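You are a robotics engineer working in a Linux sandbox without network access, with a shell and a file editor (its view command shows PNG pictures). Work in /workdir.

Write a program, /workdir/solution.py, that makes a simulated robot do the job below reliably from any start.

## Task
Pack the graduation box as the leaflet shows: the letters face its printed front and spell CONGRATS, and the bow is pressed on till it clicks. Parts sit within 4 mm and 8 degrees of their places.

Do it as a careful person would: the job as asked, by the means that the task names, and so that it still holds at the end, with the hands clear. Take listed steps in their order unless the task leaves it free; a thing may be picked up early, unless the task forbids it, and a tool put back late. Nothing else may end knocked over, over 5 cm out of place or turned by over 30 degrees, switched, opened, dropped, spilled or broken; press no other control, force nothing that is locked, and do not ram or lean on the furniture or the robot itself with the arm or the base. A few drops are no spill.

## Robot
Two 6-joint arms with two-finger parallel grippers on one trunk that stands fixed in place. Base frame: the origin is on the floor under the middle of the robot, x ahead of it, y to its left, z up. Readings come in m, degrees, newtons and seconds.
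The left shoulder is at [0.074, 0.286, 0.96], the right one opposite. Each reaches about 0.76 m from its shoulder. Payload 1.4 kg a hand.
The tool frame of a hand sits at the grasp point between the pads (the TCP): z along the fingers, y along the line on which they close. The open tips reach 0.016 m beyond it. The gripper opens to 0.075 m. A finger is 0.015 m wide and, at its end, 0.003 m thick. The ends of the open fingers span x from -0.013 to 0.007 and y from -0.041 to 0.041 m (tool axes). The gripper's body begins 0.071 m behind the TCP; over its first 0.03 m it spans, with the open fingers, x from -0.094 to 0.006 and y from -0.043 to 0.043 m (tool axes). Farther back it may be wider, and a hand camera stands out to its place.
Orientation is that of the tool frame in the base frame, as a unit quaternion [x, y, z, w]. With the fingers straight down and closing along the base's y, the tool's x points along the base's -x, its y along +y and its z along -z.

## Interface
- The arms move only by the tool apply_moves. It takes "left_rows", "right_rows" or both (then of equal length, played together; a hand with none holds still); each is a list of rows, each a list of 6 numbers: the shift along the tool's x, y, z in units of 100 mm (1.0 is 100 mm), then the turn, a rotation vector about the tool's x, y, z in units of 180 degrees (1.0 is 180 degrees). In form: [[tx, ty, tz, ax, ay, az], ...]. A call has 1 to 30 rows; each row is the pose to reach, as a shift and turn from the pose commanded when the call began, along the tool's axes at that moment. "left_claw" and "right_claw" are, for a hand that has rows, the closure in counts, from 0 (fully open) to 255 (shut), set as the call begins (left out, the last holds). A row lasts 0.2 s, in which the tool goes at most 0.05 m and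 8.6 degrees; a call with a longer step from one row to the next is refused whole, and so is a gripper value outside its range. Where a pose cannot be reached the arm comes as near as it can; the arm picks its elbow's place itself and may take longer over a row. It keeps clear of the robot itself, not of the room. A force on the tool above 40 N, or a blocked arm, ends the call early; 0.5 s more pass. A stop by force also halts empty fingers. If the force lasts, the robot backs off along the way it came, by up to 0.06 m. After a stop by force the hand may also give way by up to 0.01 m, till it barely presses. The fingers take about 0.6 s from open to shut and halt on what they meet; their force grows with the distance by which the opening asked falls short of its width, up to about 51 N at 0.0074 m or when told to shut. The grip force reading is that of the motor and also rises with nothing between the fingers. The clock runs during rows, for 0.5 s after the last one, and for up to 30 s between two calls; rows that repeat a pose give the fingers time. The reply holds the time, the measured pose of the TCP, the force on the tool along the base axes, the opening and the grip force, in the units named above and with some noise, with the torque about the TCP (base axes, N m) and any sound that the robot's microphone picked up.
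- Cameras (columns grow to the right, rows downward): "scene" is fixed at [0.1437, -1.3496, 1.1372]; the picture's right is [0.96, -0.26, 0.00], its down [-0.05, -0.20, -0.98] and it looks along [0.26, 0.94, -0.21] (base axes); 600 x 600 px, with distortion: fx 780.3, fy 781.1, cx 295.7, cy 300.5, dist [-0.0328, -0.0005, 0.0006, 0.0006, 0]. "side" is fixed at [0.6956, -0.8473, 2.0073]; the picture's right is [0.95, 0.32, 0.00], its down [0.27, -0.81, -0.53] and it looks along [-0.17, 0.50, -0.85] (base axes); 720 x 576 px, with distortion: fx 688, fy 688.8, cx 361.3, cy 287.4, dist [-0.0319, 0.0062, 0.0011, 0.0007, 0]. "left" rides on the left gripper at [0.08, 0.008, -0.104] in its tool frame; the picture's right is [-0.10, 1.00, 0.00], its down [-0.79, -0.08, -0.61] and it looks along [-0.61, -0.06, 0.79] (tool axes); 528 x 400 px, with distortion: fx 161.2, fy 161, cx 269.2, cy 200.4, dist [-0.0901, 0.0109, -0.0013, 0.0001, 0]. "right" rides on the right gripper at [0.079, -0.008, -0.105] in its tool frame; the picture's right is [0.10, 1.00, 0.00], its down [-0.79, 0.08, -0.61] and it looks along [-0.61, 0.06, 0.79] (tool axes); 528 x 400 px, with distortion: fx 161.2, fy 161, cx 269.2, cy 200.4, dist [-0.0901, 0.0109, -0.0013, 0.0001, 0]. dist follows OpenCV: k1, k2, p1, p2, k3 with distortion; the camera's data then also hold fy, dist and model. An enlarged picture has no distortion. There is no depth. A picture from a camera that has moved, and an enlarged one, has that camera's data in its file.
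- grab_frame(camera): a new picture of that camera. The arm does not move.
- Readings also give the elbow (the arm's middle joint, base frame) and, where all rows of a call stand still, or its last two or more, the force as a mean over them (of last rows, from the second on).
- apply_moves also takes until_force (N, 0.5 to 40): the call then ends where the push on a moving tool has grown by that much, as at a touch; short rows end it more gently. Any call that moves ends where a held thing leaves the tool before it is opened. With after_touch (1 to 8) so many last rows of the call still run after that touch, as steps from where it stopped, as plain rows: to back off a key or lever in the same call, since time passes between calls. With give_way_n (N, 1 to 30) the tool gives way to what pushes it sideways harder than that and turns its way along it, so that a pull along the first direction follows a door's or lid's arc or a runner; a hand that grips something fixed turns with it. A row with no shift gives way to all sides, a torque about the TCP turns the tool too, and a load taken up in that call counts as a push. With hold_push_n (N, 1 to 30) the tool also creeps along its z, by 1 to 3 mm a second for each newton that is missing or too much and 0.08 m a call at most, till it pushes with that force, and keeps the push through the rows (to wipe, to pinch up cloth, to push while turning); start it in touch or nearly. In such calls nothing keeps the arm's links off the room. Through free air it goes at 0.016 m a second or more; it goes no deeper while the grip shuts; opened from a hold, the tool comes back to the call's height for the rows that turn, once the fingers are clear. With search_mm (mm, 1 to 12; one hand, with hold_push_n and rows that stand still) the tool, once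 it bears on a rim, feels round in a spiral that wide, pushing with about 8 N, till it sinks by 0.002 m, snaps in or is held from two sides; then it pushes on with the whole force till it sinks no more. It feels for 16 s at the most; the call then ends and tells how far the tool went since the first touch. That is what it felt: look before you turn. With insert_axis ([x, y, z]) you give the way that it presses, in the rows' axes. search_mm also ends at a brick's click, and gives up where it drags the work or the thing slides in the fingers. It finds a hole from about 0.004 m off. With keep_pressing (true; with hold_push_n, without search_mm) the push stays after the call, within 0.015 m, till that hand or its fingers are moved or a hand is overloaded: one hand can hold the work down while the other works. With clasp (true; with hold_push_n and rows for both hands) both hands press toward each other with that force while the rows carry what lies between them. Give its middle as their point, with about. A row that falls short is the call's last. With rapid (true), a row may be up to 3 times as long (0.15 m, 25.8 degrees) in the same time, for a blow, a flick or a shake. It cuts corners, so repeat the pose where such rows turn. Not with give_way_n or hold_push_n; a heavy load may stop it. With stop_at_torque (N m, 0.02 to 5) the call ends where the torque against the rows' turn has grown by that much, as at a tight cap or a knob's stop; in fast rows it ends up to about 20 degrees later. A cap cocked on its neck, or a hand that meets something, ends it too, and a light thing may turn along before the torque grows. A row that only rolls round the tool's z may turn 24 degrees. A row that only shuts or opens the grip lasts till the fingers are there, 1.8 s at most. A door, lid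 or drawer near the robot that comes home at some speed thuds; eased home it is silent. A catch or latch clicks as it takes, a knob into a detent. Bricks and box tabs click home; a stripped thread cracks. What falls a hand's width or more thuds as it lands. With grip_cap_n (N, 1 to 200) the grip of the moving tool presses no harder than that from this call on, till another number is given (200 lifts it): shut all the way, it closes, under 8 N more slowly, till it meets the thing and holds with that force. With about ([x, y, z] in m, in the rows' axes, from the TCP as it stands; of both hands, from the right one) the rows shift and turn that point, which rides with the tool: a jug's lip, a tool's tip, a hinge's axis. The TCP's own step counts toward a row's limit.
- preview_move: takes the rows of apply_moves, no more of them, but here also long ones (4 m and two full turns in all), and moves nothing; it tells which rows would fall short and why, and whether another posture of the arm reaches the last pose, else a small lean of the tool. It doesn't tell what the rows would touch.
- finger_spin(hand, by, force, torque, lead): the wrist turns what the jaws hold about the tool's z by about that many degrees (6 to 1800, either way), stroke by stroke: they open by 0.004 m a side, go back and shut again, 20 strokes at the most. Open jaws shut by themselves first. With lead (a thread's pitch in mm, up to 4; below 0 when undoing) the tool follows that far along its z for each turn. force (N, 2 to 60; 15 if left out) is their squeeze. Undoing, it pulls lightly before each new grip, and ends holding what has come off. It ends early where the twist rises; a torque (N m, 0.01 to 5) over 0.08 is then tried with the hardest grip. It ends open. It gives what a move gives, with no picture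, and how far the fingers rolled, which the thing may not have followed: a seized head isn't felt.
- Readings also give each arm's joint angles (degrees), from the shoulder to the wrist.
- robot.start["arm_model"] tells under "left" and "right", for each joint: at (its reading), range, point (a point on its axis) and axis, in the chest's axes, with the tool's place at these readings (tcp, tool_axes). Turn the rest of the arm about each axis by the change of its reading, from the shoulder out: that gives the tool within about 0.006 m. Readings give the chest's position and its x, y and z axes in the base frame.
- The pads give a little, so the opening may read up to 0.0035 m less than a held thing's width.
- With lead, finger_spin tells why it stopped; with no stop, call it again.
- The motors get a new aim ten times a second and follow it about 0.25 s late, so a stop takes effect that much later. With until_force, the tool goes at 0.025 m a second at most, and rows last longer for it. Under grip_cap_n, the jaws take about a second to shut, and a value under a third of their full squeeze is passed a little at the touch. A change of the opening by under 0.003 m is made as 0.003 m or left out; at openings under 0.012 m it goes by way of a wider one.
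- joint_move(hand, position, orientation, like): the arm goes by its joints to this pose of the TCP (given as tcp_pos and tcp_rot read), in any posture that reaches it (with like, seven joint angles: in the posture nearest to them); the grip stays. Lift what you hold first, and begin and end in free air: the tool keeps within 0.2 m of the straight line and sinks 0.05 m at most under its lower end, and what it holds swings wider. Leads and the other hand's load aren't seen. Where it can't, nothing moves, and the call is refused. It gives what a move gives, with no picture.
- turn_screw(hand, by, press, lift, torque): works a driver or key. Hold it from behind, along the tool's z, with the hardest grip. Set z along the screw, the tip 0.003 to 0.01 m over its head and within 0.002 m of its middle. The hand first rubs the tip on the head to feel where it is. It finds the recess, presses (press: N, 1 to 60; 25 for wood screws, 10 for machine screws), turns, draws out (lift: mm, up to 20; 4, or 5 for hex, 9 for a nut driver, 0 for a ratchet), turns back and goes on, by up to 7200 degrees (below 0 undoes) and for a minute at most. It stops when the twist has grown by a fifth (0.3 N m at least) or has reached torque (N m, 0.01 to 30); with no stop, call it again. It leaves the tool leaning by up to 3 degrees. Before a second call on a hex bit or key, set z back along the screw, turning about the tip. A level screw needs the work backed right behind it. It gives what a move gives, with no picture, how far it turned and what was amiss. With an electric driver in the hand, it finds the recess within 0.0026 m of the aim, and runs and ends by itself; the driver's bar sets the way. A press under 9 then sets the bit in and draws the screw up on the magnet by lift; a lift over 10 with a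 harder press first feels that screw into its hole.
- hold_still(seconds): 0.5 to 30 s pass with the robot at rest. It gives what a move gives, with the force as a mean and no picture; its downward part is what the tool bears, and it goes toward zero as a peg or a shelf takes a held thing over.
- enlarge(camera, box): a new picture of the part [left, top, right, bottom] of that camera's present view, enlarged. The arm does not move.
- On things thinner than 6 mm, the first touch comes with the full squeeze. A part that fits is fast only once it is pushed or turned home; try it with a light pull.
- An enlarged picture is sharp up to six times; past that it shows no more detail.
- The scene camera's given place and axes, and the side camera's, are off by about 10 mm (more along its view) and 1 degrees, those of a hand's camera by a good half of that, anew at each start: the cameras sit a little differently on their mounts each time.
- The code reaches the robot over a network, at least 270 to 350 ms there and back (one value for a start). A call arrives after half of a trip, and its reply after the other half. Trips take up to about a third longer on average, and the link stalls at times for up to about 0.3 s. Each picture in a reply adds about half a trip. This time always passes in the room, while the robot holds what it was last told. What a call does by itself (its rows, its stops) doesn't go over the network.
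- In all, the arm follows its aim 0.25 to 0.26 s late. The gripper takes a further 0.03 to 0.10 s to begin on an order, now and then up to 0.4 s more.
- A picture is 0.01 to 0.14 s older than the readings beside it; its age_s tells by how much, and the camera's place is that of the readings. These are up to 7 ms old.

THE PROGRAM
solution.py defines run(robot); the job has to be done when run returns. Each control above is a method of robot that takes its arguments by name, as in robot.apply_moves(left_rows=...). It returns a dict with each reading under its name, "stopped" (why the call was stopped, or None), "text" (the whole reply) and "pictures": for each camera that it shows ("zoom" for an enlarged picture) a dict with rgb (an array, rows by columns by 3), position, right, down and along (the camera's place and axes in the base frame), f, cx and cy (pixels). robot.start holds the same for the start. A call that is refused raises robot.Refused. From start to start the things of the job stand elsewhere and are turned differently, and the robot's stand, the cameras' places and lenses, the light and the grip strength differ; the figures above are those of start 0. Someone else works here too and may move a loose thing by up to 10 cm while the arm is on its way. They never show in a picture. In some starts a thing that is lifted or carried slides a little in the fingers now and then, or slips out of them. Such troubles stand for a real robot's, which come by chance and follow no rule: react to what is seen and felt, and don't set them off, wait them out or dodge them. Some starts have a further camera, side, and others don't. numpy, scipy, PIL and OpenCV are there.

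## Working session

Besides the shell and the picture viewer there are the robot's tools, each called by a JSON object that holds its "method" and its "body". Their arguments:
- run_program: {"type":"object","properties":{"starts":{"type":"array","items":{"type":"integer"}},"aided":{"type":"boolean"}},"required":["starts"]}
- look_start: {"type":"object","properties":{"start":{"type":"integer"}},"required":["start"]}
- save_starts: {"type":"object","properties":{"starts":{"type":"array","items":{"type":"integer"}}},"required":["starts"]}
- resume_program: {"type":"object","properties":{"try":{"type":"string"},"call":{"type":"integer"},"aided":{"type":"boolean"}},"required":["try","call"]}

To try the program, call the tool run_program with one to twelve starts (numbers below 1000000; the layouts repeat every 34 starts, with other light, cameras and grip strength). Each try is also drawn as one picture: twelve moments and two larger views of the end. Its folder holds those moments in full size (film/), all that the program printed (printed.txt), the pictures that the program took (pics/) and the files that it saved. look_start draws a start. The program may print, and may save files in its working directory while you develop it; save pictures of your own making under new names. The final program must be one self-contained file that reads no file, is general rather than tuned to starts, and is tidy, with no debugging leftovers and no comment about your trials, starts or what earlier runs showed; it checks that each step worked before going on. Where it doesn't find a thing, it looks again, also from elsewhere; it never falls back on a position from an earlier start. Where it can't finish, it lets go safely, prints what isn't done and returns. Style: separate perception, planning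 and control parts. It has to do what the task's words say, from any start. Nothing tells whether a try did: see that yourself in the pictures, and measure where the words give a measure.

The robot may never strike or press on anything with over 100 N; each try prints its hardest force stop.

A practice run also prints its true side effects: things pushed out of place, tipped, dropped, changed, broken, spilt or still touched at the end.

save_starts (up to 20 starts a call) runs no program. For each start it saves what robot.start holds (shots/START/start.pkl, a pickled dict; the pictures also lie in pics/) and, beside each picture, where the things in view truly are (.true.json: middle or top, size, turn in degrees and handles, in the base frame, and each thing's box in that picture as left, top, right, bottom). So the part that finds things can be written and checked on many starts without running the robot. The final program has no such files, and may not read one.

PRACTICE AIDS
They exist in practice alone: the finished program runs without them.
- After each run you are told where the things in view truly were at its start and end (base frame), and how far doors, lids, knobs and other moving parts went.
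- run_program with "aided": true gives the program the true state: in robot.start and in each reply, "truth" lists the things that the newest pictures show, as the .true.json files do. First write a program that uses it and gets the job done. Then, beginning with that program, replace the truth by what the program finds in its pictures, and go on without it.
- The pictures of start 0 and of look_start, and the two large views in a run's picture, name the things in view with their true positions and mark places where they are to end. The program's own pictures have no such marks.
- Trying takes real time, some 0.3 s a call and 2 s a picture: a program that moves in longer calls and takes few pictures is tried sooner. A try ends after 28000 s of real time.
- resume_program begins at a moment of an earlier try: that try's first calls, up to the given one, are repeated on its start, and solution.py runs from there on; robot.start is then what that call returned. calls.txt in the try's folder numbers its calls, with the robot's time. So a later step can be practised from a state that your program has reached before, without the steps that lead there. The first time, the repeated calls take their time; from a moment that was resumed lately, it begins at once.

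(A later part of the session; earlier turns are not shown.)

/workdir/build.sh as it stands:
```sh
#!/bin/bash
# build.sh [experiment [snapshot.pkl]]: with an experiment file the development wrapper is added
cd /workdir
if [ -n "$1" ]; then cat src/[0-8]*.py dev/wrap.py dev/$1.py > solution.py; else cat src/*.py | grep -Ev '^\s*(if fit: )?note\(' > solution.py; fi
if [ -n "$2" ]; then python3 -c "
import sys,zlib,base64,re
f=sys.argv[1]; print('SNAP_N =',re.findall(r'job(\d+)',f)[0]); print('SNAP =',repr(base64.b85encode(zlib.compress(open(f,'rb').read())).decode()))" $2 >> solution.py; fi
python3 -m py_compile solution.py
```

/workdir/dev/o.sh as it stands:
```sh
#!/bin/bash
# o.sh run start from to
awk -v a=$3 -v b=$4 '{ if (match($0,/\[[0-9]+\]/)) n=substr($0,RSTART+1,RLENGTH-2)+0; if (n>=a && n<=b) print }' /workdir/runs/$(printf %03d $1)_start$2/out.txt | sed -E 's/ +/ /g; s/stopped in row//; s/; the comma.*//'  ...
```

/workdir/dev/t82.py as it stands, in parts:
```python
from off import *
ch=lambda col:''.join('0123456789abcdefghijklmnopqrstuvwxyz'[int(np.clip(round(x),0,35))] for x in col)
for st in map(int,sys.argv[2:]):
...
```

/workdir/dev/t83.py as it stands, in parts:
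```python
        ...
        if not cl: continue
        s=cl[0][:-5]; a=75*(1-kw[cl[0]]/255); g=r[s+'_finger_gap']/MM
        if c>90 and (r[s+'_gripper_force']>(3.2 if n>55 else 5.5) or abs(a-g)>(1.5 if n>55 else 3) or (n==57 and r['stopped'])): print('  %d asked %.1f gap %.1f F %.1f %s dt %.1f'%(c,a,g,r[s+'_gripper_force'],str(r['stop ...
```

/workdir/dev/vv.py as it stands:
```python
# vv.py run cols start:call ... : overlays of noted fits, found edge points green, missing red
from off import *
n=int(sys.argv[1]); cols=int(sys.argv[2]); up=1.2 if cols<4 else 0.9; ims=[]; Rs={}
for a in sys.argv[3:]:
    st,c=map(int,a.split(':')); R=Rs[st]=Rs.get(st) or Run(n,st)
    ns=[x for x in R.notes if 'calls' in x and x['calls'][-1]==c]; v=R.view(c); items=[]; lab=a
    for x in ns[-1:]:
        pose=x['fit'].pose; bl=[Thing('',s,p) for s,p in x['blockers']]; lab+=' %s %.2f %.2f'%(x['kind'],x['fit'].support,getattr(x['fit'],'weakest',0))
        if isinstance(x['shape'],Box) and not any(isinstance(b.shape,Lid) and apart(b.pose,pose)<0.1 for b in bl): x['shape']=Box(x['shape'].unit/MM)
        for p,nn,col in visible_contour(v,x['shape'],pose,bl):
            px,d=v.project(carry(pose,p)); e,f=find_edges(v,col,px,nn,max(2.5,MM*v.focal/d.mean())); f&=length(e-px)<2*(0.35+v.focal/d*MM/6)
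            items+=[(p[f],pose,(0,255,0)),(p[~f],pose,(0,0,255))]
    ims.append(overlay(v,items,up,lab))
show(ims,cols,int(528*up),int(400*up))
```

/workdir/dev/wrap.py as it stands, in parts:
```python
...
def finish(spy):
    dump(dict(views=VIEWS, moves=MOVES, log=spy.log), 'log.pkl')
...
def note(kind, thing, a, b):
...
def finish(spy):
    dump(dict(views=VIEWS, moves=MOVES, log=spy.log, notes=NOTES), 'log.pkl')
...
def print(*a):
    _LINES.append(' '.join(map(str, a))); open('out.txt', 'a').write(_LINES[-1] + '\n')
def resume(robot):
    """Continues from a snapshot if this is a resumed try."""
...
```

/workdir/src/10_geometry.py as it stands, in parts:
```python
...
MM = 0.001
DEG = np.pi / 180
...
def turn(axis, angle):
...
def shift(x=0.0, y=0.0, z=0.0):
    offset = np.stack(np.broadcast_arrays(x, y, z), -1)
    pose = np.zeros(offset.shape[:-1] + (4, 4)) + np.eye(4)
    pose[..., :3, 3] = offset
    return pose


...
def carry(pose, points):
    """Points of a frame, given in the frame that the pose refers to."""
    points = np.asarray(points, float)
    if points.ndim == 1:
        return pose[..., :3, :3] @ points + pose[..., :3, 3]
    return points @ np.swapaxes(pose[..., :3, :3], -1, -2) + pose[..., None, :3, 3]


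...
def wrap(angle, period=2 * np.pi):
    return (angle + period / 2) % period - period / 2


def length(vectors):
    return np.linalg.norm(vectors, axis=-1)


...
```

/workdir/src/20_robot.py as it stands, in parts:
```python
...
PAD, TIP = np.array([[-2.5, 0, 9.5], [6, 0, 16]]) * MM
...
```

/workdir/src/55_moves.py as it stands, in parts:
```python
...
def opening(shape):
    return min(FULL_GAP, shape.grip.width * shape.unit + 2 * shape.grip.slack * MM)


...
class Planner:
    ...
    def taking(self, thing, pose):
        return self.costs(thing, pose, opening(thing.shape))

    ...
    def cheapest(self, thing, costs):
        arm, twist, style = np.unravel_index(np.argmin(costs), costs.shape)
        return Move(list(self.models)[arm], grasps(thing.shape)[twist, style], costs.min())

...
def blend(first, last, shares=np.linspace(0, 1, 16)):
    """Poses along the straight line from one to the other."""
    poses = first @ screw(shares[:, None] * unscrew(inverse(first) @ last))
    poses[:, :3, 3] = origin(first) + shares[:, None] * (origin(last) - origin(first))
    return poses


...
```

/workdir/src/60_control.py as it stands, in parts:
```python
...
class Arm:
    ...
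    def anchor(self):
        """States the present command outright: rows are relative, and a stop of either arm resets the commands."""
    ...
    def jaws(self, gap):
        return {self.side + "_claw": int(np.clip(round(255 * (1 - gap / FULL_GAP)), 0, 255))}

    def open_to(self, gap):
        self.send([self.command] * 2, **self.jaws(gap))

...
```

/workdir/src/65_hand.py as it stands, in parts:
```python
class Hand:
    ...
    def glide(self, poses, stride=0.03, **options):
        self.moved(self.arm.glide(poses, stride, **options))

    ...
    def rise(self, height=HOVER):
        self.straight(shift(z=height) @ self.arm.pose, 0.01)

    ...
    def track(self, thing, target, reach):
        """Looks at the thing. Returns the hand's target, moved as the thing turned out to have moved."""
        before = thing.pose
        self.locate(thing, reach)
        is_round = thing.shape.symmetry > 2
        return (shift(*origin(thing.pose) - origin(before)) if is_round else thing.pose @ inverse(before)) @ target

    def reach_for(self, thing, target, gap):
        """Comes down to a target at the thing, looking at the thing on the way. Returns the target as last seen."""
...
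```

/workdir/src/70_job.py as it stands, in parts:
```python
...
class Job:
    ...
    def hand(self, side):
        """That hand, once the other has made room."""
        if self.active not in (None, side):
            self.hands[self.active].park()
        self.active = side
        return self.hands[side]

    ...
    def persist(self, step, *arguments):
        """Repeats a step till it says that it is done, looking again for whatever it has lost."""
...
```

```bash
cd /workdir && cat > dev/x9.py <<'E'
MODES = [(1, 3.0, 3.3), (3, 3.0, 3.3), (7.5, 3.0, 3.3), (15, 3.0, 3.3), (1, 3.0, 6.2), (7.5, 3.0, 6.2), (1, 99, 0), ('wedge', 3.2, 0)]
def run(robot):
    import traceback
    ch=lambda col:''.join('0123456789abcdefghijklmnopqrstuvwxyz'[int(np.clip(round(x),0,35))] for x in col)
    try:
        spy, job = resume(robot); sc = job.scene
        cakes = sorted(sc.cakes, key=lambda c: length(c.middle - job.arms['left'].model.base))
        for cake, (cap, SQ, pre) in zip(cakes, MODES[::-1]):
            def step():
                out = []
                mv = job.planner.cheapest(cake, job.planner.taking(cake, cake.pose)); h = job.hand(mv.side); arm = h.arm; s = arm.side
                az = lambda p: np.arctan2(p[1, 1], p[0, 1]); w = 44.8 * cake.shape.unit
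                T = h.reach_for(cake, cake.pose @ turn(Z, -wrap(az(mv.grasp), np.pi / 4)) @ mv.grasp, opening(cake.shape)); q = arm.joints
                go = lambda g, n=1, **o: spy.apply_moves(**{s + '_rows': [[0] * 6] * n}, **o, **(arm.jaws(g) if g is not None else {}))
                for i in range(30 if cap != 'wedge' else 8):
                    if cap == 'wedge':
                        go(w + 0.0005); h.rise(0.025); go(w - 0.012); go(w - SQ * MM); arm.glide(blend(arm.pose, T), 0.008, free=False); a = arm.reply
                    else:
                        go(w - (SQ - pre) * MM if pre else w + 0.003, grip_cap_n=200)
                        a = go(w - SQ * MM, grip_cap_n=cap)
                    b = go(None, 6)
                    out.append([2 * (w - a[s + '_finger_gap']) / MM, 2 * (w - b[s + '_finger_gap']) / MM, 2 * b[s + '_gripper_force'], bool(a['stopped']), bool(b['stopped'])])
                    if cap == 'wedge': arm.note(b); print('#', (carry(arm.pose, PAD) - carry(T, PAD)) / MM, b[s + '_force'])
                    arm.open_to(w + 0.012)
                    if np.abs(arm.joints - q).max() > 0.7 * DEG or b['stopped']: arm.anchor()
                out = np.array(out); print('#', cap, SQ, pre, ch(out[:, 0]), ch(out[:, 1]), ch(out[:, 2]), *out[:, 3:].sum(0))
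                arm.open_to(opening(cake.shape)); h.rise()
                return True
            job.persist(step)
    except Trouble as e: _b.print('TROUBLE', e)
    except Exception as e: print(traceback.format_exc()); _b.print('CRASH', repr(e)[:100])
    finally: finish(_b._SPY)
E
./build.sh x9
```

```text
(no output)
```

{"method": "run_program", "body": {"starts": [10,8], "aided": true}}

```text
start 10: the program ran to its end; ended at 1722 s after 1101 calls; force stops 0; side effects: none; picture: runs/058_start10/film.png
truly, at the start (base frame, m): graduation gift box middle [0.601, -0.027, 0.757], turned -112.0 degrees; card insert middle [0.724, -0.341, 0.762], turned 163.0 degrees; chocolate bite cake middle [0.389, 0.073, 0.765], turned -2.0 degrees; lemon bite cake middle [0.419, 0.403, 0.765], turned -52.0 degrees; red velvet bite cake middle [0.431, 0.489, 0.765], turned 13.0 degrees; lemon bite cake middle [0.424, 0.317, 0.765], turned 2.0 degrees; lemon bite cake middle [0.635, 0.217, 0.765], turned 158.0 degrees; red velvet bite cake middle [0.506, 0.387, 0.765], turned -16.0 degrees; lemon bite cake middle [0.521, 0.246, 0.765], turned -47.0 degrees; chocolate bite cake middle [0.419, 0.165, 0.765], turned -49.0 degrees; red letter pick middle [0.422, -0.329, 0.777], turned -99.0 degrees; orange letter pick middle [0.468, -0.388, 0.777], turned -99.0 degrees; yellow letter pick middle [0.439, -0.227, 0.777], turned -99.0 degrees; green letter pick middle [0.483, -0.286, 0.777], turned -99.0 degrees; teal letter pick middle [0.415, -0.38, 0.777], turned -99.0 degrees; blue letter pick middle [0.491, -0.235, 0.777], turned -99.0 degrees
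truly, at the end (base frame, m): graduation gift box middle [0.601, -0.027, 0.757], turned -112.0 degrees; card insert middle [0.724, -0.341, 0.762], turned 163.0 degrees; chocolate bite cake middle [0.389, 0.074, 0.765], turned -2.0 degrees; lemon bite cake middle [0.419, 0.401, 0.765], turned -52.0 degrees; red velvet bite cake middle [0.431, 0.489, 0.765], turned 13.0 degrees; lemon bite cake middle [0.431, 0.319, 0.765], turned 3.0 degrees; lemon bite cake middle [0.635, 0.216, 0.765], turned 158.0 degrees; red velvet bite cake middle [0.506, 0.386, 0.765], turned -16.0 degrees; lemon bite cake middle [0.521, 0.246, 0.765], turned -47.0 degrees; chocolate bite cake middle [0.419, 0.165, 0.765], turned -49.0 degrees; red letter pick middle [0.422, -0.329, 0.777], turned -99.0 degrees; orange letter pick middle [0.468, -0.388, 0.777], turned -99.0 degrees; yellow letter pick middle [0.439, -0.227, 0.777], turned -99.0 degrees; green letter pick middle [0.483, -0.286, 0.777], turned -99.0 degrees; teal letter pick middle [0.415, -0.38, 0.777], turned -99.0 degrees; blue letter pick middle [0.491, -0.235, 0.777], turned -99.0 degrees

start 8: the program ran to its end; ended at 1702 s after 1085 calls; force stops 0; side effects: none; picture: runs/058_start8/film.png
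truly, at the start (base frame, m): graduation gift box middle [0.585, -0.077, 0.754], turned -97.0 degrees; card insert middle [0.67, -0.402, 0.758], turned 97.0 degrees; chocolate bite cake middle [0.44, 0.011, 0.761], turned -55.0 degrees; lemon bite cake middle [0.348, 0.346, 0.761], turned -133.0 degrees; red velvet bite cake middle [0.468, 0.341, 0.761], turned 91.0 degrees; lemon bite cake middle [0.353, 0.033, 0.761], turned -147.0 degrees; lemon bite cake middle [0.412, 0.263, 0.761], turned -1.0 degrees; red velvet bite cake middle [0.511, 0.453, 0.761], turned -20.0 degrees; lemon bite cake middle [0.402, 0.114, 0.761], turned -101.0 degrees; chocolate bite cake middle [0.36, 0.192, 0.761], turned 31.0 degrees; red letter pick middle [0.39, -0.377, 0.772], turned -102.0 degrees; orange letter pick middle [0.429, -0.435, 0.772], turned -102.0 degrees; yellow letter pick middle [0.411, -0.281, 0.772], turned -102.0 degrees; green letter pick middle [0.45, -0.339, 0.772], turned -102.0 degrees; teal letter pick middle [0.379, -0.425, 0.772], turned -102.0 degrees; blue letter pick middle [0.46, -0.292, 0.772], turned -102.0 degrees
truly, at the end (base frame, m): graduation gift box middle [0.585, -0.077, 0.754], turned -97.0 degrees; card insert middle [0.67, -0.402, 0.758], turned 97.0 degrees; chocolate bite cake middle [0.44, 0.011, 0.761], turned -55.0 degrees; lemon bite cake middle [0.357, 0.349, 0.761], turned -132.0 degrees; red velvet bite cake middle [0.468, 0.341, 0.761], turned 91.0 degrees; lemon bite cake middle [0.353, 0.032, 0.761], turned -147.0 degrees; lemon bite cake middle [0.411, 0.261, 0.761], turned -1.0 degrees; red velvet bite cake middle [0.511, 0.453, 0.761], turned -19.0 degrees; lemon bite cake middle [0.403, 0.116, 0.761], turned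 -101.0 degrees; chocolate bite cake middle [0.36, 0.193, 0.761], turned 31.0 degrees; red letter pick middle [0.39, -0.377, 0.772], turned -102.0 degrees; orange letter pick middle [0.429, -0.435, 0.772], turned -102.0 degrees; yellow letter pick middle [0.411, -0.281, 0.772], turned -102.0 degrees; green letter pick middle [0.45, -0.339, 0.772], turned -102.0 degrees; teal letter pick middle [0.379, -0.425, 0.772], turned -102.0 degrees; blue letter pick middle [0.46, -0.292, 0.772], turned -102.0 degrees
```

```bash
cd /workdir && for s in 10 8; do grep '^#' runs/058_start$s/out.txt | tail -11; echo; done
```

```text
# [1.8 0.7 3. ] [0.4, -0.4, 2.1]
# [-0.6 -0.3 -0.3] [0.5, -0.5, 1.4]
# [ 2.5 -0.3  2.5] [-0.1, 0.6, 2.0]
# wedge 3.2 0 76656666 66676666 43222323 0.0 0.0
# 1 99 0 86678688c6886596658c88768a6855 966a96a9da9aa596659da9aa9a69c5 323322235424412221344323342352 0.0 0.0
# 7.5 3.0 6.2 799677876797666336a766666289i8 799687857757766336577766688668 033222211011221001010220221012 6.0 1.0
# 1 3.0 6.2 946a55757455556666755556576586 9665548570555576668555c7077a86 31220a202011012210100141031c11 4.0 11.0
# 15 3.0 3.3 c88654499455555546666655555555 588655999555555546666655555555 133210122011000001210111100010 5.0 0.0
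# 7.5 3.0 3.3 688989b749494497449994954a6855 698999575459559755955555555855 132232021003113111211101211222 7.0 0.0
# 3 3.0 3.3 77cc86665785577a57565556585655 755556665755577658555555585655 111101211110011011110110001011 8.0 4.0
# 1 3.0 3.3 55557c555564646575668555556665 55c57555556c706575668555566665 125022201224201121222121100110 11.0 9.0

# [-0.8 -1.   0.2] [-0.2, 0.7, 1.3]
# [-0.8  0.5 -0.3] [-0.2, 0.3, 2.0]
# [-0.3 -0.9 -0.2] [0.5, -0.2, 0.5]
# wedge 3.2 0 77777777 77777777 20000010 0.0 0.0
# 1 99 0 66665a78a67787757a75a673686666 66665a99a99a9aa69a95a69aa96666 222214445334333134324134451211 0.0 0.0
# 7.5 3.0 6.2 6668676767m548777577a67757a866 766768686775487775774677574866 222012010100021111110121100110 1.0 3.0
# 1 3.0 6.2 658666666666665577666676666557 698776666666665577766686666567 233001101100000012111121200101 3.0 4.0
# 15 3.0 3.3 98c896666666666655555555555555 985896666666666655555555555555 432233010100010113000000000000 7.0 0.0
# 7.5 3.0 3.3 799c77a666555ka666876665574666 799577466665574666876665574666 243011001201110010101001010111 3.0 0.0
# 3 3.0 3.3 76a467486767l46767586675566666 767967686767766767486675466666 320212020001101111020111000101 1.0 0.0
# 1 3.0 3.3 7554455466a6666666755566655566 755475546666666666755566655566 212191122301111110111101010100 9.0 3.0
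```

```bash
cd /workdir && cat > dev/x9.py <<'E'
def run(robot):
    import traceback
    ch=lambda col:''.join('0123456789abcdefghijklmnopqrstuvwxyz'[int(np.clip(round(x),0,35))] for x in col)
    try:
        spy, job = resume(robot); sc = job.scene
        cakes = sorted(sc.cakes, key=lambda c: length(c.middle - job.arms['left'].model.base))
        for cake in cakes:
            def step():
                out = []
                mv = job.planner.cheapest(cake, job.planner.taking(cake, cake.pose)); h = job.hand(mv.side); arm = h.arm; s = arm.side
                az = lambda p: np.arctan2(p[1, 1], p[0, 1]); w = 44.8 * cake.shape.unit
                T = h.reach_for(cake, cake.pose @ turn(Z, -wrap(az(mv.grasp), np.pi / 4)) @ mv.grasp, opening(cake.shape)); q = arm.joints
                go = lambda g, n=1, **o: spy.apply_moves(**{s + '_rows': [[0] * 6] * n}, **o, **(arm.jaws(g) if g is not None else {}))
                for i in range(55):
                    go(w + 0.003 + 0.002 * np.random.rand(), grip_cap_n=200)
                    a = go(0, 14, grip_cap_n=1)
                    out.append([(w - a[s + '_finger_gap']) / MM, a[s + '_gripper_force'], bool(a['stopped'])])
                out = np.array(out); print('#', ch(out[:, 0]), out[:, 1].max(), out[:, 2].sum())
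                arm.open_to(opening(cake.shape)); h.rise()
                return True
            job.persist(step)
    except Trouble as e: _b.print('TROUBLE', e)
    except Exception as e: print(traceback.format_exc()); _b.print('CRASH', repr(e)[:100])
    finally: finish(_b._SPY)
E
./build.sh x9
```

```text
(no output)
```

{"method": "run_program", "body": {"starts": [2,8], "aided": true}}

```text
start 2: the program ran to its end; ended at 2690 s after 1060 calls; force stops 0; side effects: grad cake broken; grad cake broken; grad cake broken; grad cake broken; picture: runs/059_start2/film.png
truly, at the start (base frame, m): graduation gift box middle [0.634, -0.003, 0.75], turned 73.0 degrees; card insert middle [0.733, -0.425, 0.754], turned 22.0 degrees; chocolate bite cake middle [0.527, 0.239, 0.757], turned 108.0 degrees; lemon bite cake middle [0.444, 0.358, 0.757], turned 125.0 degrees; red velvet bite cake middle [0.41, 0.181, 0.757], turned -19.0 degrees; lemon bite cake middle [0.44, 0.253, 0.757], turned 87.0 degrees; lemon bite cake middle [0.596, 0.327, 0.757], turned 127.0 degrees; red velvet bite cake middle [0.602, 0.469, 0.757], turned 39.0 degrees; lemon bite cake middle [0.479, 0.073, 0.757], turned -180.0 degrees; chocolate bite cake middle [0.468, 0.435, 0.757], turned 133.0 degrees; red letter pick middle [0.429, -0.283, 0.768], turned -96.0 degrees; orange letter pick middle [0.474, -0.338, 0.768], turned -96.0 degrees; yellow letter pick middle [0.44, -0.186, 0.768], turned -96.0 degrees; green letter pick middle [0.485, -0.241, 0.768], turned -96.0 degrees; teal letter pick middle [0.423, -0.332, 0.768], turned -96.0 degrees; blue letter pick middle [0.49, -0.192, 0.768], turned -96.0 degrees
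truly, at the end (base frame, m): graduation gift box middle [0.634, -0.003, 0.75], turned 73.0 degrees; card insert middle [0.733, -0.425, 0.754], turned 22.0 degrees; chocolate bite cake middle [0.527, 0.238, 0.757], turned 108.0 degrees; lemon bite cake middle [0.444, 0.357, 0.757], turned 126.0 degrees; red velvet bite cake middle [0.41, 0.181, 0.757], turned -19.0 degrees; lemon bite cake middle [0.44, 0.252, 0.757], turned 87.0 degrees; lemon bite cake middle [0.596, 0.327, 0.757], turned 127.0 degrees; red velvet bite cake middle [0.602, 0.469, 0.757], turned 39.0 degrees; lemon bite cake middle [0.479, 0.073, 0.757], turned -180.0 degrees; chocolate bite cake middle [0.468, 0.435, 0.757], turned 134.0 degrees; red letter pick middle [0.429, -0.283, 0.768], turned -96.0 degrees; orange letter pick middle [0.474, -0.338, 0.768], turned -96.0 degrees; yellow letter pick middle [0.44, -0.186, 0.768], turned -96.0 degrees; green letter pick middle [0.485, -0.241, 0.768], turned -96.0 degrees; teal letter pick middle [0.423, -0.332, 0.768], turned -96.0 degrees; blue letter pick middle [0.49, -0.192, 0.768], turned -96.0 degrees

start 8: the program ran to its end; ended at 2688 s after 1059 calls; force stops 0; side effects: grad cake broken; grad cake broken; grad cake broken; picture: runs/059_start8/film.png
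truly, at the start (base frame, m): graduation gift box middle [0.585, -0.077, 0.754], turned -97.0 degrees; card insert middle [0.67, -0.402, 0.758], turned 97.0 degrees; chocolate bite cake middle [0.44, 0.011, 0.761], turned -55.0 degrees; lemon bite cake middle [0.348, 0.346, 0.761], turned -133.0 degrees; red velvet bite cake middle [0.468, 0.341, 0.761], turned 91.0 degrees; lemon bite cake middle [0.353, 0.033, 0.761], turned -147.0 degrees; lemon bite cake middle [0.412, 0.263, 0.761], turned -1.0 degrees; red velvet bite cake middle [0.511, 0.453, 0.761], turned -20.0 degrees; lemon bite cake middle [0.402, 0.114, 0.761], turned -101.0 degrees; chocolate bite cake middle [0.36, 0.192, 0.761], turned 31.0 degrees; red letter pick middle [0.39, -0.377, 0.772], turned -102.0 degrees; orange letter pick middle [0.429, -0.435, 0.772], turned -102.0 degrees; yellow letter pick middle [0.411, -0.281, 0.772], turned -102.0 degrees; green letter pick middle [0.45, -0.339, 0.772], turned -102.0 degrees; teal letter pick middle [0.379, -0.425, 0.772], turned -102.0 degrees; blue letter pick middle [0.46, -0.292, 0.772], turned -102.0 degrees
truly, at the end (base frame, m): graduation gift box middle [0.585, -0.077, 0.754], turned -97.0 degrees; card insert middle [0.67, -0.402, 0.758], turned 97.0 degrees; chocolate bite cake middle [0.439, 0.01, 0.761], turned -55.0 degrees; lemon bite cake middle [0.349, 0.344, 0.761], turned -133.0 degrees; red velvet bite cake middle [0.468, 0.34, 0.761], turned 91.0 degrees; lemon bite cake middle [0.353, 0.034, 0.761], turned -147.0 degrees; lemon bite cake middle [0.413, 0.265, 0.761], turned -1.0 degrees; red velvet bite cake middle [0.511, 0.452, 0.761], turned -19.0 degrees; lemon bite cake middle [0.403, 0.115, 0.761], turned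 -101.0 degrees; chocolate bite cake middle [0.36, 0.192, 0.761], turned 32.0 degrees; red letter pick middle [0.39, -0.377, 0.772], turned -102.0 degrees; orange letter pick middle [0.429, -0.435, 0.772], turned -102.0 degrees; yellow letter pick middle [0.411, -0.281, 0.772], turned -102.0 degrees; green letter pick middle [0.45, -0.339, 0.772], turned -102.0 degrees; teal letter pick middle [0.379, -0.425, 0.772], turned -102.0 degrees; blue letter pick middle [0.46, -0.292, 0.772], turned -102.0 degrees
```

```bash
cd /workdir && for s in 2 8; do grep '^#' runs/059_start$s/out.txt | tail -11; echo; done
```

```text
# 5333333357577335375375737533337775737757653476346556343 3.6 0.0
# 6gbfebbcaabdejfhedegeegdgedeheeeedegeegdeeehdhgdegdeikf 19.0 0.0
# 334375353733656352335327e8998c9aac999a8c88fd9acdedac999 7.9 0.0
# 64363653533c77979977a7a7979796a779aa9a779dbb8889aa98a78 5.7 0.0
# 5333557557328757753355752757575576537577735755565533353 3.7 0.0
# 7332373533752737537355673735633435567326543735773365535 4.0 0.0
# 6756535454773726675373576533537733635553576333537777523 3.2 0.0
# 537776335577535576755577a5a65485364774474c97969a9a77a7a 5.7 0.0

# 225333233a566574444748548644664733688448577736466678747 6.3 0.0
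# 3336322753552265356273737527336357a55859555855575555755 4.2 0.0
# 22275327332357726536552235357523552663766537435fbebbfab 17.4 0.0
# 3352373226552337752377325522535553333323333553572233553 3.9 0.0
# 33745757553373253334263433527532fecdegegedccecdcccgcegd 5.6 0.0
# 2353a57464374666675764846853366375374445644546848464886 5.5 0.0
# 655565763733355375277323335237766375237555gcbfbdefedbbd 10.3 0.0
# 7657433333225533752554533327363356227332235333377533763 3.6 0.0
```

```bash
cd /workdir && cat > dev/x9.py <<'E'
MODES = ['lift', 'keep', 'part', 'spin', 0, 1, 2, 3]
def run(robot):
    import traceback
    ch=lambda col:''.join('0123456789abcdefghijklmnopqrstuvwxyz'[int(np.clip(round(x),0,35))] for x in col)
    try:
        spy, job = resume(robot); sc = job.scene
        cakes = sorted(sc.cakes, key=lambda c: length(c.middle - job.arms['left'].model.base))
        for cake, mode in zip(cakes, MODES):
            def step():
                out = []
                mv = job.planner.cheapest(cake, job.planner.taking(cake, cake.pose)); h = job.hand(mv.side); arm = h.arm; s = arm.side
                az = lambda p: np.arctan2(p[1, 1], p[0, 1]); w = 44.8 * cake.shape.unit; G = turn(Z, -wrap(az(mv.grasp), np.pi / 4)) @ mv.grasp
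                T = h.reach_for(cake, cake.pose @ G, opening(cake.shape)); q = arm.joints
                def go(g, n=1, dz=0, **o):
                    r = spy.apply_moves(**{s + '_rows': [[0, 0, dz, 0, 0, 0]] + [[0] * 6] * (n - 1)}, **o, **(arm.jaws(g) if g is not None else {})); arm.note(r); return r
                for i in range(16 if isinstance(mode, str) else 5):
                    if not isinstance(mode, str):
                        h.rise(0.025); T = h.track(cake, T, 6 * MM); go(w - 0.012, grip_cap_n=200); p = go(w - 4 * MM); arm.glide(blend(arm.pose, T @ shift(y=mode * MM)), 0.008, free=False); a = arm.reply
                    elif mode == 'spin':
                        p = go(0.075, grip_cap_n=200); a = go(w - 0.0046); go(w - 0.004)
                    else:
                        go(0.075, grip_cap_n=200)
                        p = go(w - 0.008 if mode == 'part' else 0, 2, -0.02, grip_cap_n=2)
                        a = go(w - 0.004, 4, grip_cap_n=2 if mode == 'keep' else 200)
                    b = go(None, 6)
                    out.append([(p[s + '_finger_gap'] - w) / MM, 2 * (w - a[s + '_finger_gap']) / MM, 2 * (w - b[s + '_finger_gap']) / MM, 2 * b[s + '_gripper_force'], bool(a['stopped']), bool(b['stopped'])])
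                    arm.open_to(w + 0.012)
                    if np.abs(arm.joints - q).max() > 0.7 * DEG or b['stopped']: arm.anchor()
                out = np.array(out); print('#', mode, *map(ch, out[:, :4].T), *out[:, 4:].sum(0))
                arm.open_to(opening(cake.shape)); h.rise()
                return True
            job.persist(step)
    except Trouble as e: _b.print('TROUBLE', e)
    except Exception as e: print(traceback.format_exc()); _b.print('CRASH', repr(e)[:100])
    finally: finish(_b._SPY)
E
./build.sh x9
```

```text
(no output)
```

{"method": "run_program", "body": {"starts": [2], "aided": true}}

```text
start 2: the program ran to its end; ended at 1155 s after 708 calls; force stops 0; side effects: none; picture: runs/060_start2/film.png
truly, at the start (base frame, m): graduation gift box middle [0.634, -0.003, 0.75], turned 73.0 degrees; card insert middle [0.733, -0.425, 0.754], turned 22.0 degrees; chocolate bite cake middle [0.527, 0.239, 0.757], turned 108.0 degrees; lemon bite cake middle [0.444, 0.358, 0.757], turned 125.0 degrees; red velvet bite cake middle [0.41, 0.181, 0.757], turned -19.0 degrees; lemon bite cake middle [0.44, 0.253, 0.757], turned 87.0 degrees; lemon bite cake middle [0.596, 0.327, 0.757], turned 127.0 degrees; red velvet bite cake middle [0.602, 0.469, 0.757], turned 39.0 degrees; lemon bite cake middle [0.479, 0.073, 0.757], turned -180.0 degrees; chocolate bite cake middle [0.468, 0.435, 0.757], turned 133.0 degrees; red letter pick middle [0.429, -0.283, 0.768], turned -96.0 degrees; orange letter pick middle [0.474, -0.338, 0.768], turned -96.0 degrees; yellow letter pick middle [0.44, -0.186, 0.768], turned -96.0 degrees; green letter pick middle [0.485, -0.241, 0.768], turned -96.0 degrees; teal letter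 pick middle [0.423, -0.332, 0.768], turned -96.0 degrees; blue letter pick middle [0.49, -0.192, 0.768], turned -96.0 degrees
truly, at the end (base frame, m): graduation gift box middle [0.697, 0.04, 0.75], turned 73.0 degrees; card insert middle [0.733, -0.425, 0.754], turned 22.0 degrees; chocolate bite cake middle [0.537, 0.237, 0.757], turned 107.0 degrees; lemon bite cake middle [0.444, 0.358, 0.757], turned 125.0 degrees; red velvet bite cake middle [0.41, 0.182, 0.757], turned -19.0 degrees; lemon bite cake middle [0.441, 0.254, 0.757], turned 87.0 degrees; lemon bite cake middle [0.596, 0.327, 0.757], turned 127.0 degrees; red velvet bite cake middle [0.602, 0.469, 0.757], turned 39.0 degrees; lemon bite cake middle [0.584, 0.046, 0.757], turned -163.0 degrees; chocolate bite cake middle [0.468, 0.436, 0.757], turned 133.0 degrees; red letter pick middle [0.429, -0.283, 0.768], turned -96.0 degrees; orange letter pick middle [0.474, -0.338, 0.768], turned -96.0 degrees; yellow letter pick middle [0.44, -0.186, 0.768], turned -96.0 degrees; green letter pick middle [0.485, -0.241, 0.768], turned -96.0 degrees; teal letter pick middle [0.423, -0.332, 0.768], turned -96.0 degrees; blue letter pick middle [0.49, -0.192, 0.768], turned -96.0 degrees
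[536] lost lemon cake; [559] lost lemon cake; [590] lost lemon cake; [621] lost lemon cake; [644] lost lemon cake; [676] lost lemon cake; TROUBLE the lemon cake was not found again
```

```bash
cd /workdir && d=$(ls -d runs/* | tail -1); echo $d; grep '^#' $d/out.txt | tail -11
```

```text
runs/060_start2
# lift llllkllllmllllll a8a8aaa8a87a8999 a8a8aaa8a87a8999 3243345244243323 0.0 0.0
# keep llllllllllllllll 77b77bb7bb77b7bb 77b77bb7bb77b7bb 1111122111102023 0.0 0.0
# part llkllmklllllllml aa88a87aaa8a8aa9 aa88a87aaa8a8aa9 3433333344343333 0.0 0.0
# spin xxxxxxxxxxxxxxxx 9999999999999999 9999999999999999 4434444243333243 16.0 0.0
# 0 00000 87888 87888 51232 0.0 0.0
```

```bash
cd /workdir && dev/o.sh 60 2 515 562 100 | head -30; cat > dev/x9.py <<'E'
def run(robot):
    import traceback
    ch=lambda col:''.join('0123456789abcdefghijklmnopqrstuvwxyz'[int(np.clip(round(x),0,35))] for x in col)
    try:
        spy, job = resume(robot); sc = job.scene
        cakes = sorted(sc.cakes, key=lambda c: length(c.middle - job.arms['left'].model.base))
        for cake, (op, more) in zip(cakes, [(18, 1), (26, 1), (26, 3.5), (22, 1)] * 2):
            def step():
                out = []
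                mv = job.planner.cheapest(cake, job.planner.taking(cake, cake.pose)); h = job.hand(mv.side); arm = h.arm; s = arm.side
                az = lambda p: np.arctan2(p[1, 1], p[0, 1]); w = 44.8 * cake.shape.unit; G = turn(Z, -wrap(az(mv.grasp), np.pi / 4)) @ mv.grasp
                T = h.reach_for(cake, cake.pose @ G, opening(cake.shape)); q = arm.joints
                def go(g, n=1, dz=0, **o):
                    r = spy.apply_moves(**{s + '_rows': [[0, 0, dz, 0, 0, 0]] + [[0] * 6] * (n - 1)}, **o, **(arm.jaws(g) if g is not None else {})); arm.note(r); return r
                for i in range(40):
                    go(w + op * MM, grip_cap_n=200)
                    p = go(w - (4.2 + more) * MM, 2, -0.02, grip_cap_n=2)
                    a = go(w - 0.0042, 3, grip_cap_n=200)
                    out.append([(p[s + '_finger_gap'] - w) / MM, 2 * (w - a[s + '_finger_gap']) / MM, 2 * a[s + '_gripper_force'], bool(p['stopped']), bool(a['stopped'])])
                    if np.abs(arm.joints - q).max() > 0.7 * DEG or a['stopped']: arm.anchor()
                out = np.array(out); print('#', op, more, '%.0f' % out[:, 0].min(), *map(ch, out[:, 1:3].T), *out[:, 3:].sum(0))
                arm.open_to(opening(cake.shape)); h.rise()
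                return True
            job.persist(step)
    except Trouble as e: _b.print('TROUBLE', e)
    except Exception as e: print(traceback.format_exc()); _b.print('CRASH', repr(e)[:100])
    finally: finish(_b._SPY)
E
./build.sh x9
```

```text
[521] locate lemon cake sup 0.86 n 233 d 1.9 1.6 0.1 | 0.1 0.1 -0.5 | truth -1.4 1.3 -1.6 yaw -22.4
[528] locate lemon cake sup 0.86 n 229 d 1.8 -0.5 -0.4 | 0.2 0.2 -0.0 | truth -1.6 0.8 -2.0 yaw -22.
[536] locate lemon cake sup 0.08 n 232 d 1.5 8.3 -0.8 | 0.1 -0.1 -9.3 | truth -12.3 13.0 -2.8 yaw 21
[536] LOST lemon cake
[541] again lemon cake sup 0.90 n 203 d 3.5 -1.2 1.1 | 0.1 -0.1 14.6 | truth -1.5 0.8 0.3 yaw -22.4
[544] locate lemon cake sup 0.92 n 225 d 1.3 -0.6 0.2 | 0.1 -0.2 0.1 | truth -0.2 0.1 0.6 yaw -22.3
[546] locate lemon cake sup 0.89 n 239 d -1.7 0.7 -2.2 | 0.1 -0.0 -0.1 | truth -1.9 0.9 -1.6 yaw -22
[548] down lemon cake err -0.3 -1.2 -0.6 | -0.1 0.1 -0.1 gap 60.1 grip 0.0 F -0.8 0.3 1.0 J3 74
[550] locate lemon cake sup 0.82 n 218 d -0.2 -0.1 -0.8 | 0.3 0.4 -0.0 | truth -1.9 0.7 -2.4 yaw -22
[552] locate lemon cake sup 0.86 n 234 d 0.6 -0.0 0.8 | 0.1 0.1 0.2 | truth -1.4 0.7 -1.6 yaw -22.2
[559] locate lemon cake sup 0.16 n 234 d -1.6 -0.4 4.3 | 0.2 -0.3 7.0 | truth -16.1 7.2 2.7 yaw 16.8
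[559] LOST lemon cake
```

{"method": "run_program", "body": {"starts": [2,8], "aided": true}}

```text
start 2: the program ran to its end; ended at 1830 s after 1152 calls; force stops 0; side effects: grad cake broken; grad cake broken; grad cake broken; grad cake broken; grad cake broken; grad cake broken; picture: runs/061_start2/film.png
truly, at the start (base frame, m): graduation gift box middle [0.634, -0.003, 0.75], turned 73.0 degrees; card insert middle [0.733, -0.425, 0.754], turned 22.0 degrees; chocolate bite cake middle [0.527, 0.239, 0.757], turned 108.0 degrees; lemon bite cake middle [0.444, 0.358, 0.757], turned 125.0 degrees; red velvet bite cake middle [0.41, 0.181, 0.757], turned -19.0 degrees; lemon bite cake middle [0.44, 0.253, 0.757], turned 87.0 degrees; lemon bite cake middle [0.596, 0.327, 0.757], turned 127.0 degrees; red velvet bite cake middle [0.602, 0.469, 0.757], turned 39.0 degrees; lemon bite cake middle [0.479, 0.073, 0.757], turned -180.0 degrees; chocolate bite cake middle [0.468, 0.435, 0.757], turned 133.0 degrees; red letter pick middle [0.429, -0.283, 0.768], turned -96.0 degrees; orange letter pick middle [0.474, -0.338, 0.768], turned -96.0 degrees; yellow letter pick middle [0.44, -0.186, 0.768], turned -96.0 degrees; green letter pick middle [0.485, -0.241, 0.768], turned -96.0 degrees; teal letter pick middle [0.423, -0.332, 0.768], turned -96.0 degrees; blue letter pick middle [0.49, -0.192, 0.768], turned -96.0 degrees
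truly, at the end (base frame, m): graduation gift box middle [0.634, -0.003, 0.75], turned 73.0 degrees; card insert middle [0.733, -0.425, 0.754], turned 22.0 degrees; chocolate bite cake middle [0.527, 0.241, 0.757], turned 108.0 degrees; lemon bite cake middle [0.443, 0.36, 0.757], turned 125.0 degrees; red velvet bite cake middle [0.498, 0.143, 0.757], turned -16.0 degrees; lemon bite cake middle [0.442, 0.256, 0.757], turned 87.0 degrees; lemon bite cake middle [0.596, 0.326, 0.757], turned 127.0 degrees; red velvet bite cake middle [0.602, 0.47, 0.757], turned 39.0 degrees; lemon bite cake middle [0.479, 0.074, 0.757], turned -180.0 degrees; chocolate bite cake middle [0.468, 0.435, 0.757], turned 133.0 degrees; red letter pick middle [0.429, -0.283, 0.768], turned -96.0 degrees; orange letter pick middle [0.474, -0.338, 0.768], turned -96.0 degrees; yellow letter pick middle [0.44, -0.186, 0.768], turned -96.0 degrees; green letter pick middle [0.485, -0.241, 0.768], turned -96.0 degrees; teal letter pick middle [0.423, -0.332, 0.768], turned -96.0 degrees; blue letter pick middle [0.49, -0.192, 0.768], turned -96.0 degrees
[90] lost red velvet cake;

start 8: the program ran to its end; ended at 1917 s after 1141 calls; force stops 0; side effects: grad cake broken; grad cake broken; grad cake broken; grad cake broken; grad cake broken; grad cake broken; picture: runs/061_start8/film.png
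truly, at the start (base frame, m): graduation gift box middle [0.585, -0.077, 0.754], turned -97.0 degrees; card insert middle [0.67, -0.402, 0.758], turned 97.0 degrees; chocolate bite cake middle [0.44, 0.011, 0.761], turned -55.0 degrees; lemon bite cake middle [0.348, 0.346, 0.761], turned -133.0 degrees; red velvet bite cake middle [0.468, 0.341, 0.761], turned 91.0 degrees; lemon bite cake middle [0.353, 0.033, 0.761], turned -147.0 degrees; lemon bite cake middle [0.412, 0.263, 0.761], turned -1.0 degrees; red velvet bite cake middle [0.511, 0.453, 0.761], turned -20.0 degrees; lemon bite cake middle [0.402, 0.114, 0.761], turned -101.0 degrees; chocolate bite cake middle [0.36, 0.192, 0.761], turned 31.0 degrees; red letter pick middle [0.39, -0.377, 0.772], turned -102.0 degrees; orange letter pick middle [0.429, -0.435, 0.772], turned -102.0 degrees; yellow letter pick middle [0.411, -0.281, 0.772], turned -102.0 degrees; green letter pick middle [0.45, -0.339, 0.772], turned -102.0 degrees; teal letter pick middle [0.379, -0.425, 0.772], turned -102.0 degrees; blue letter pick middle [0.46, -0.292, 0.772], turned -102.0 degrees
truly, at the end (base frame, m): graduation gift box middle [0.585, -0.077, 0.754], turned -97.0 degrees; card insert middle [0.67, -0.402, 0.758], turned 97.0 degrees; chocolate bite cake middle [0.44, 0.012, 0.761], turned -55.0 degrees; lemon bite cake middle [0.35, 0.344, 0.761], turned -133.0 degrees; red velvet bite cake middle [0.467, 0.339, 0.761], turned 91.0 degrees; lemon bite cake middle [0.354, 0.035, 0.761], turned -147.0 degrees; lemon bite cake middle [0.412, 0.262, 0.761], turned -1.0 degrees; red velvet bite cake middle [0.511, 0.454, 0.761], turned -20.0 degrees; lemon bite cake middle [0.402, 0.113, 0.761], turned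 -101.0 degrees; chocolate bite cake middle [0.359, 0.191, 0.761], turned 31.0 degrees; red letter pick middle [0.39, -0.377, 0.772], turned -102.0 degrees; orange letter pick middle [0.429, -0.435, 0.772], turned -102.0 degrees; yellow letter pick middle [0.411, -0.281, 0.772], turned -102.0 degrees; green letter pick middle [0.45, -0.339, 0.772], turned -102.0 degrees; teal letter pick middle [0.379, -0.425, 0.772], turned -102.0 degrees; blue letter pick middle [0.46, -0.292, 0.772], turned -102.0 degrees
```

```bash
cd /workdir && for s in 2 8; do grep '^#' runs/061_start$s/out.txt | tail -11; echo; done; cd dev; python3 vv.py 60 3 2:536 2:559 2:590 2>&1 | tail -1
```

```text
# 18 1 2 b88bb598b88888888b8888659888888685557988 5211200128121111111210001111201000000010 0.0 0.0
# 26 1 7 8abab8aab8a8aa988baababb8b8988b888889888 2435333343534353254443242423022122102010 0.0 0.0
# 26 3.5 11 aa99abaab8b8babab88b88ab8aaa9a9b8b8am888 433335424331335334332343233345343323j121 0.0 0.0
# 22 1 1 8b88ab8b8b8b88b88b88ab888888888668888888 3522343424242333233245301021110002001201 0.0 1.0
# 18 1 -4 8896688688888888888888868888866bb7888888 0000011100110011110101101010100110121011 0.0 1.0
# 26 1 10 ab88ba9abb9aabaaaabbaab88b8b9aa9aabab8ab 2521532444234443345434433424343232443254 0.0 0.0
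# 26 3.5 11 88aaaaab9aaaaab88b889a9a9aaab88bbbaaab8a 2332433334333442233232332343542345343222 0.0 0.0
# 22 1 6 8aab8aab888888888888688898888888898a8888 4423343420111010011101201011010110211001 0.0 0.0

# 18 1 -5 a87b9999966c6b6c9699686bb968b7988cb968cb 5334112010020202100101021100100012310222 0.0 1.0
# 26 1 7 cab9999999998888877777777777799999888777 53d1011101000111011000000000011110022000 0.0 0.0
# 26 3.5 11 ca9bcbb699988887999999988889999988888999 54g5544d10112201011010011111110001000211 0.0 0.0
# 22 1 6 ef99999999889999899999889999999998899999 7z10100111011211021111111210101011112001 0.0 0.0
# 18 1 2 cc7b7c9879999988888777777775999999998888 5529252000000110111101100000101110010101 0.0 1.0
# 26 1 11 9bb9aa9abb9bd999988899989999899988889998 245354445535a011111100110012100110001111 0.0 0.0
# 26 3.5 10 caa8999999998999888889998877988999999888 4440211011020100111011100002102102110002 0.0 0.0
# 22 1 7 7cacae9cb99999988899999998888799999a8888 16454z1220211211010211201101101011101011 0.0 0.0
```

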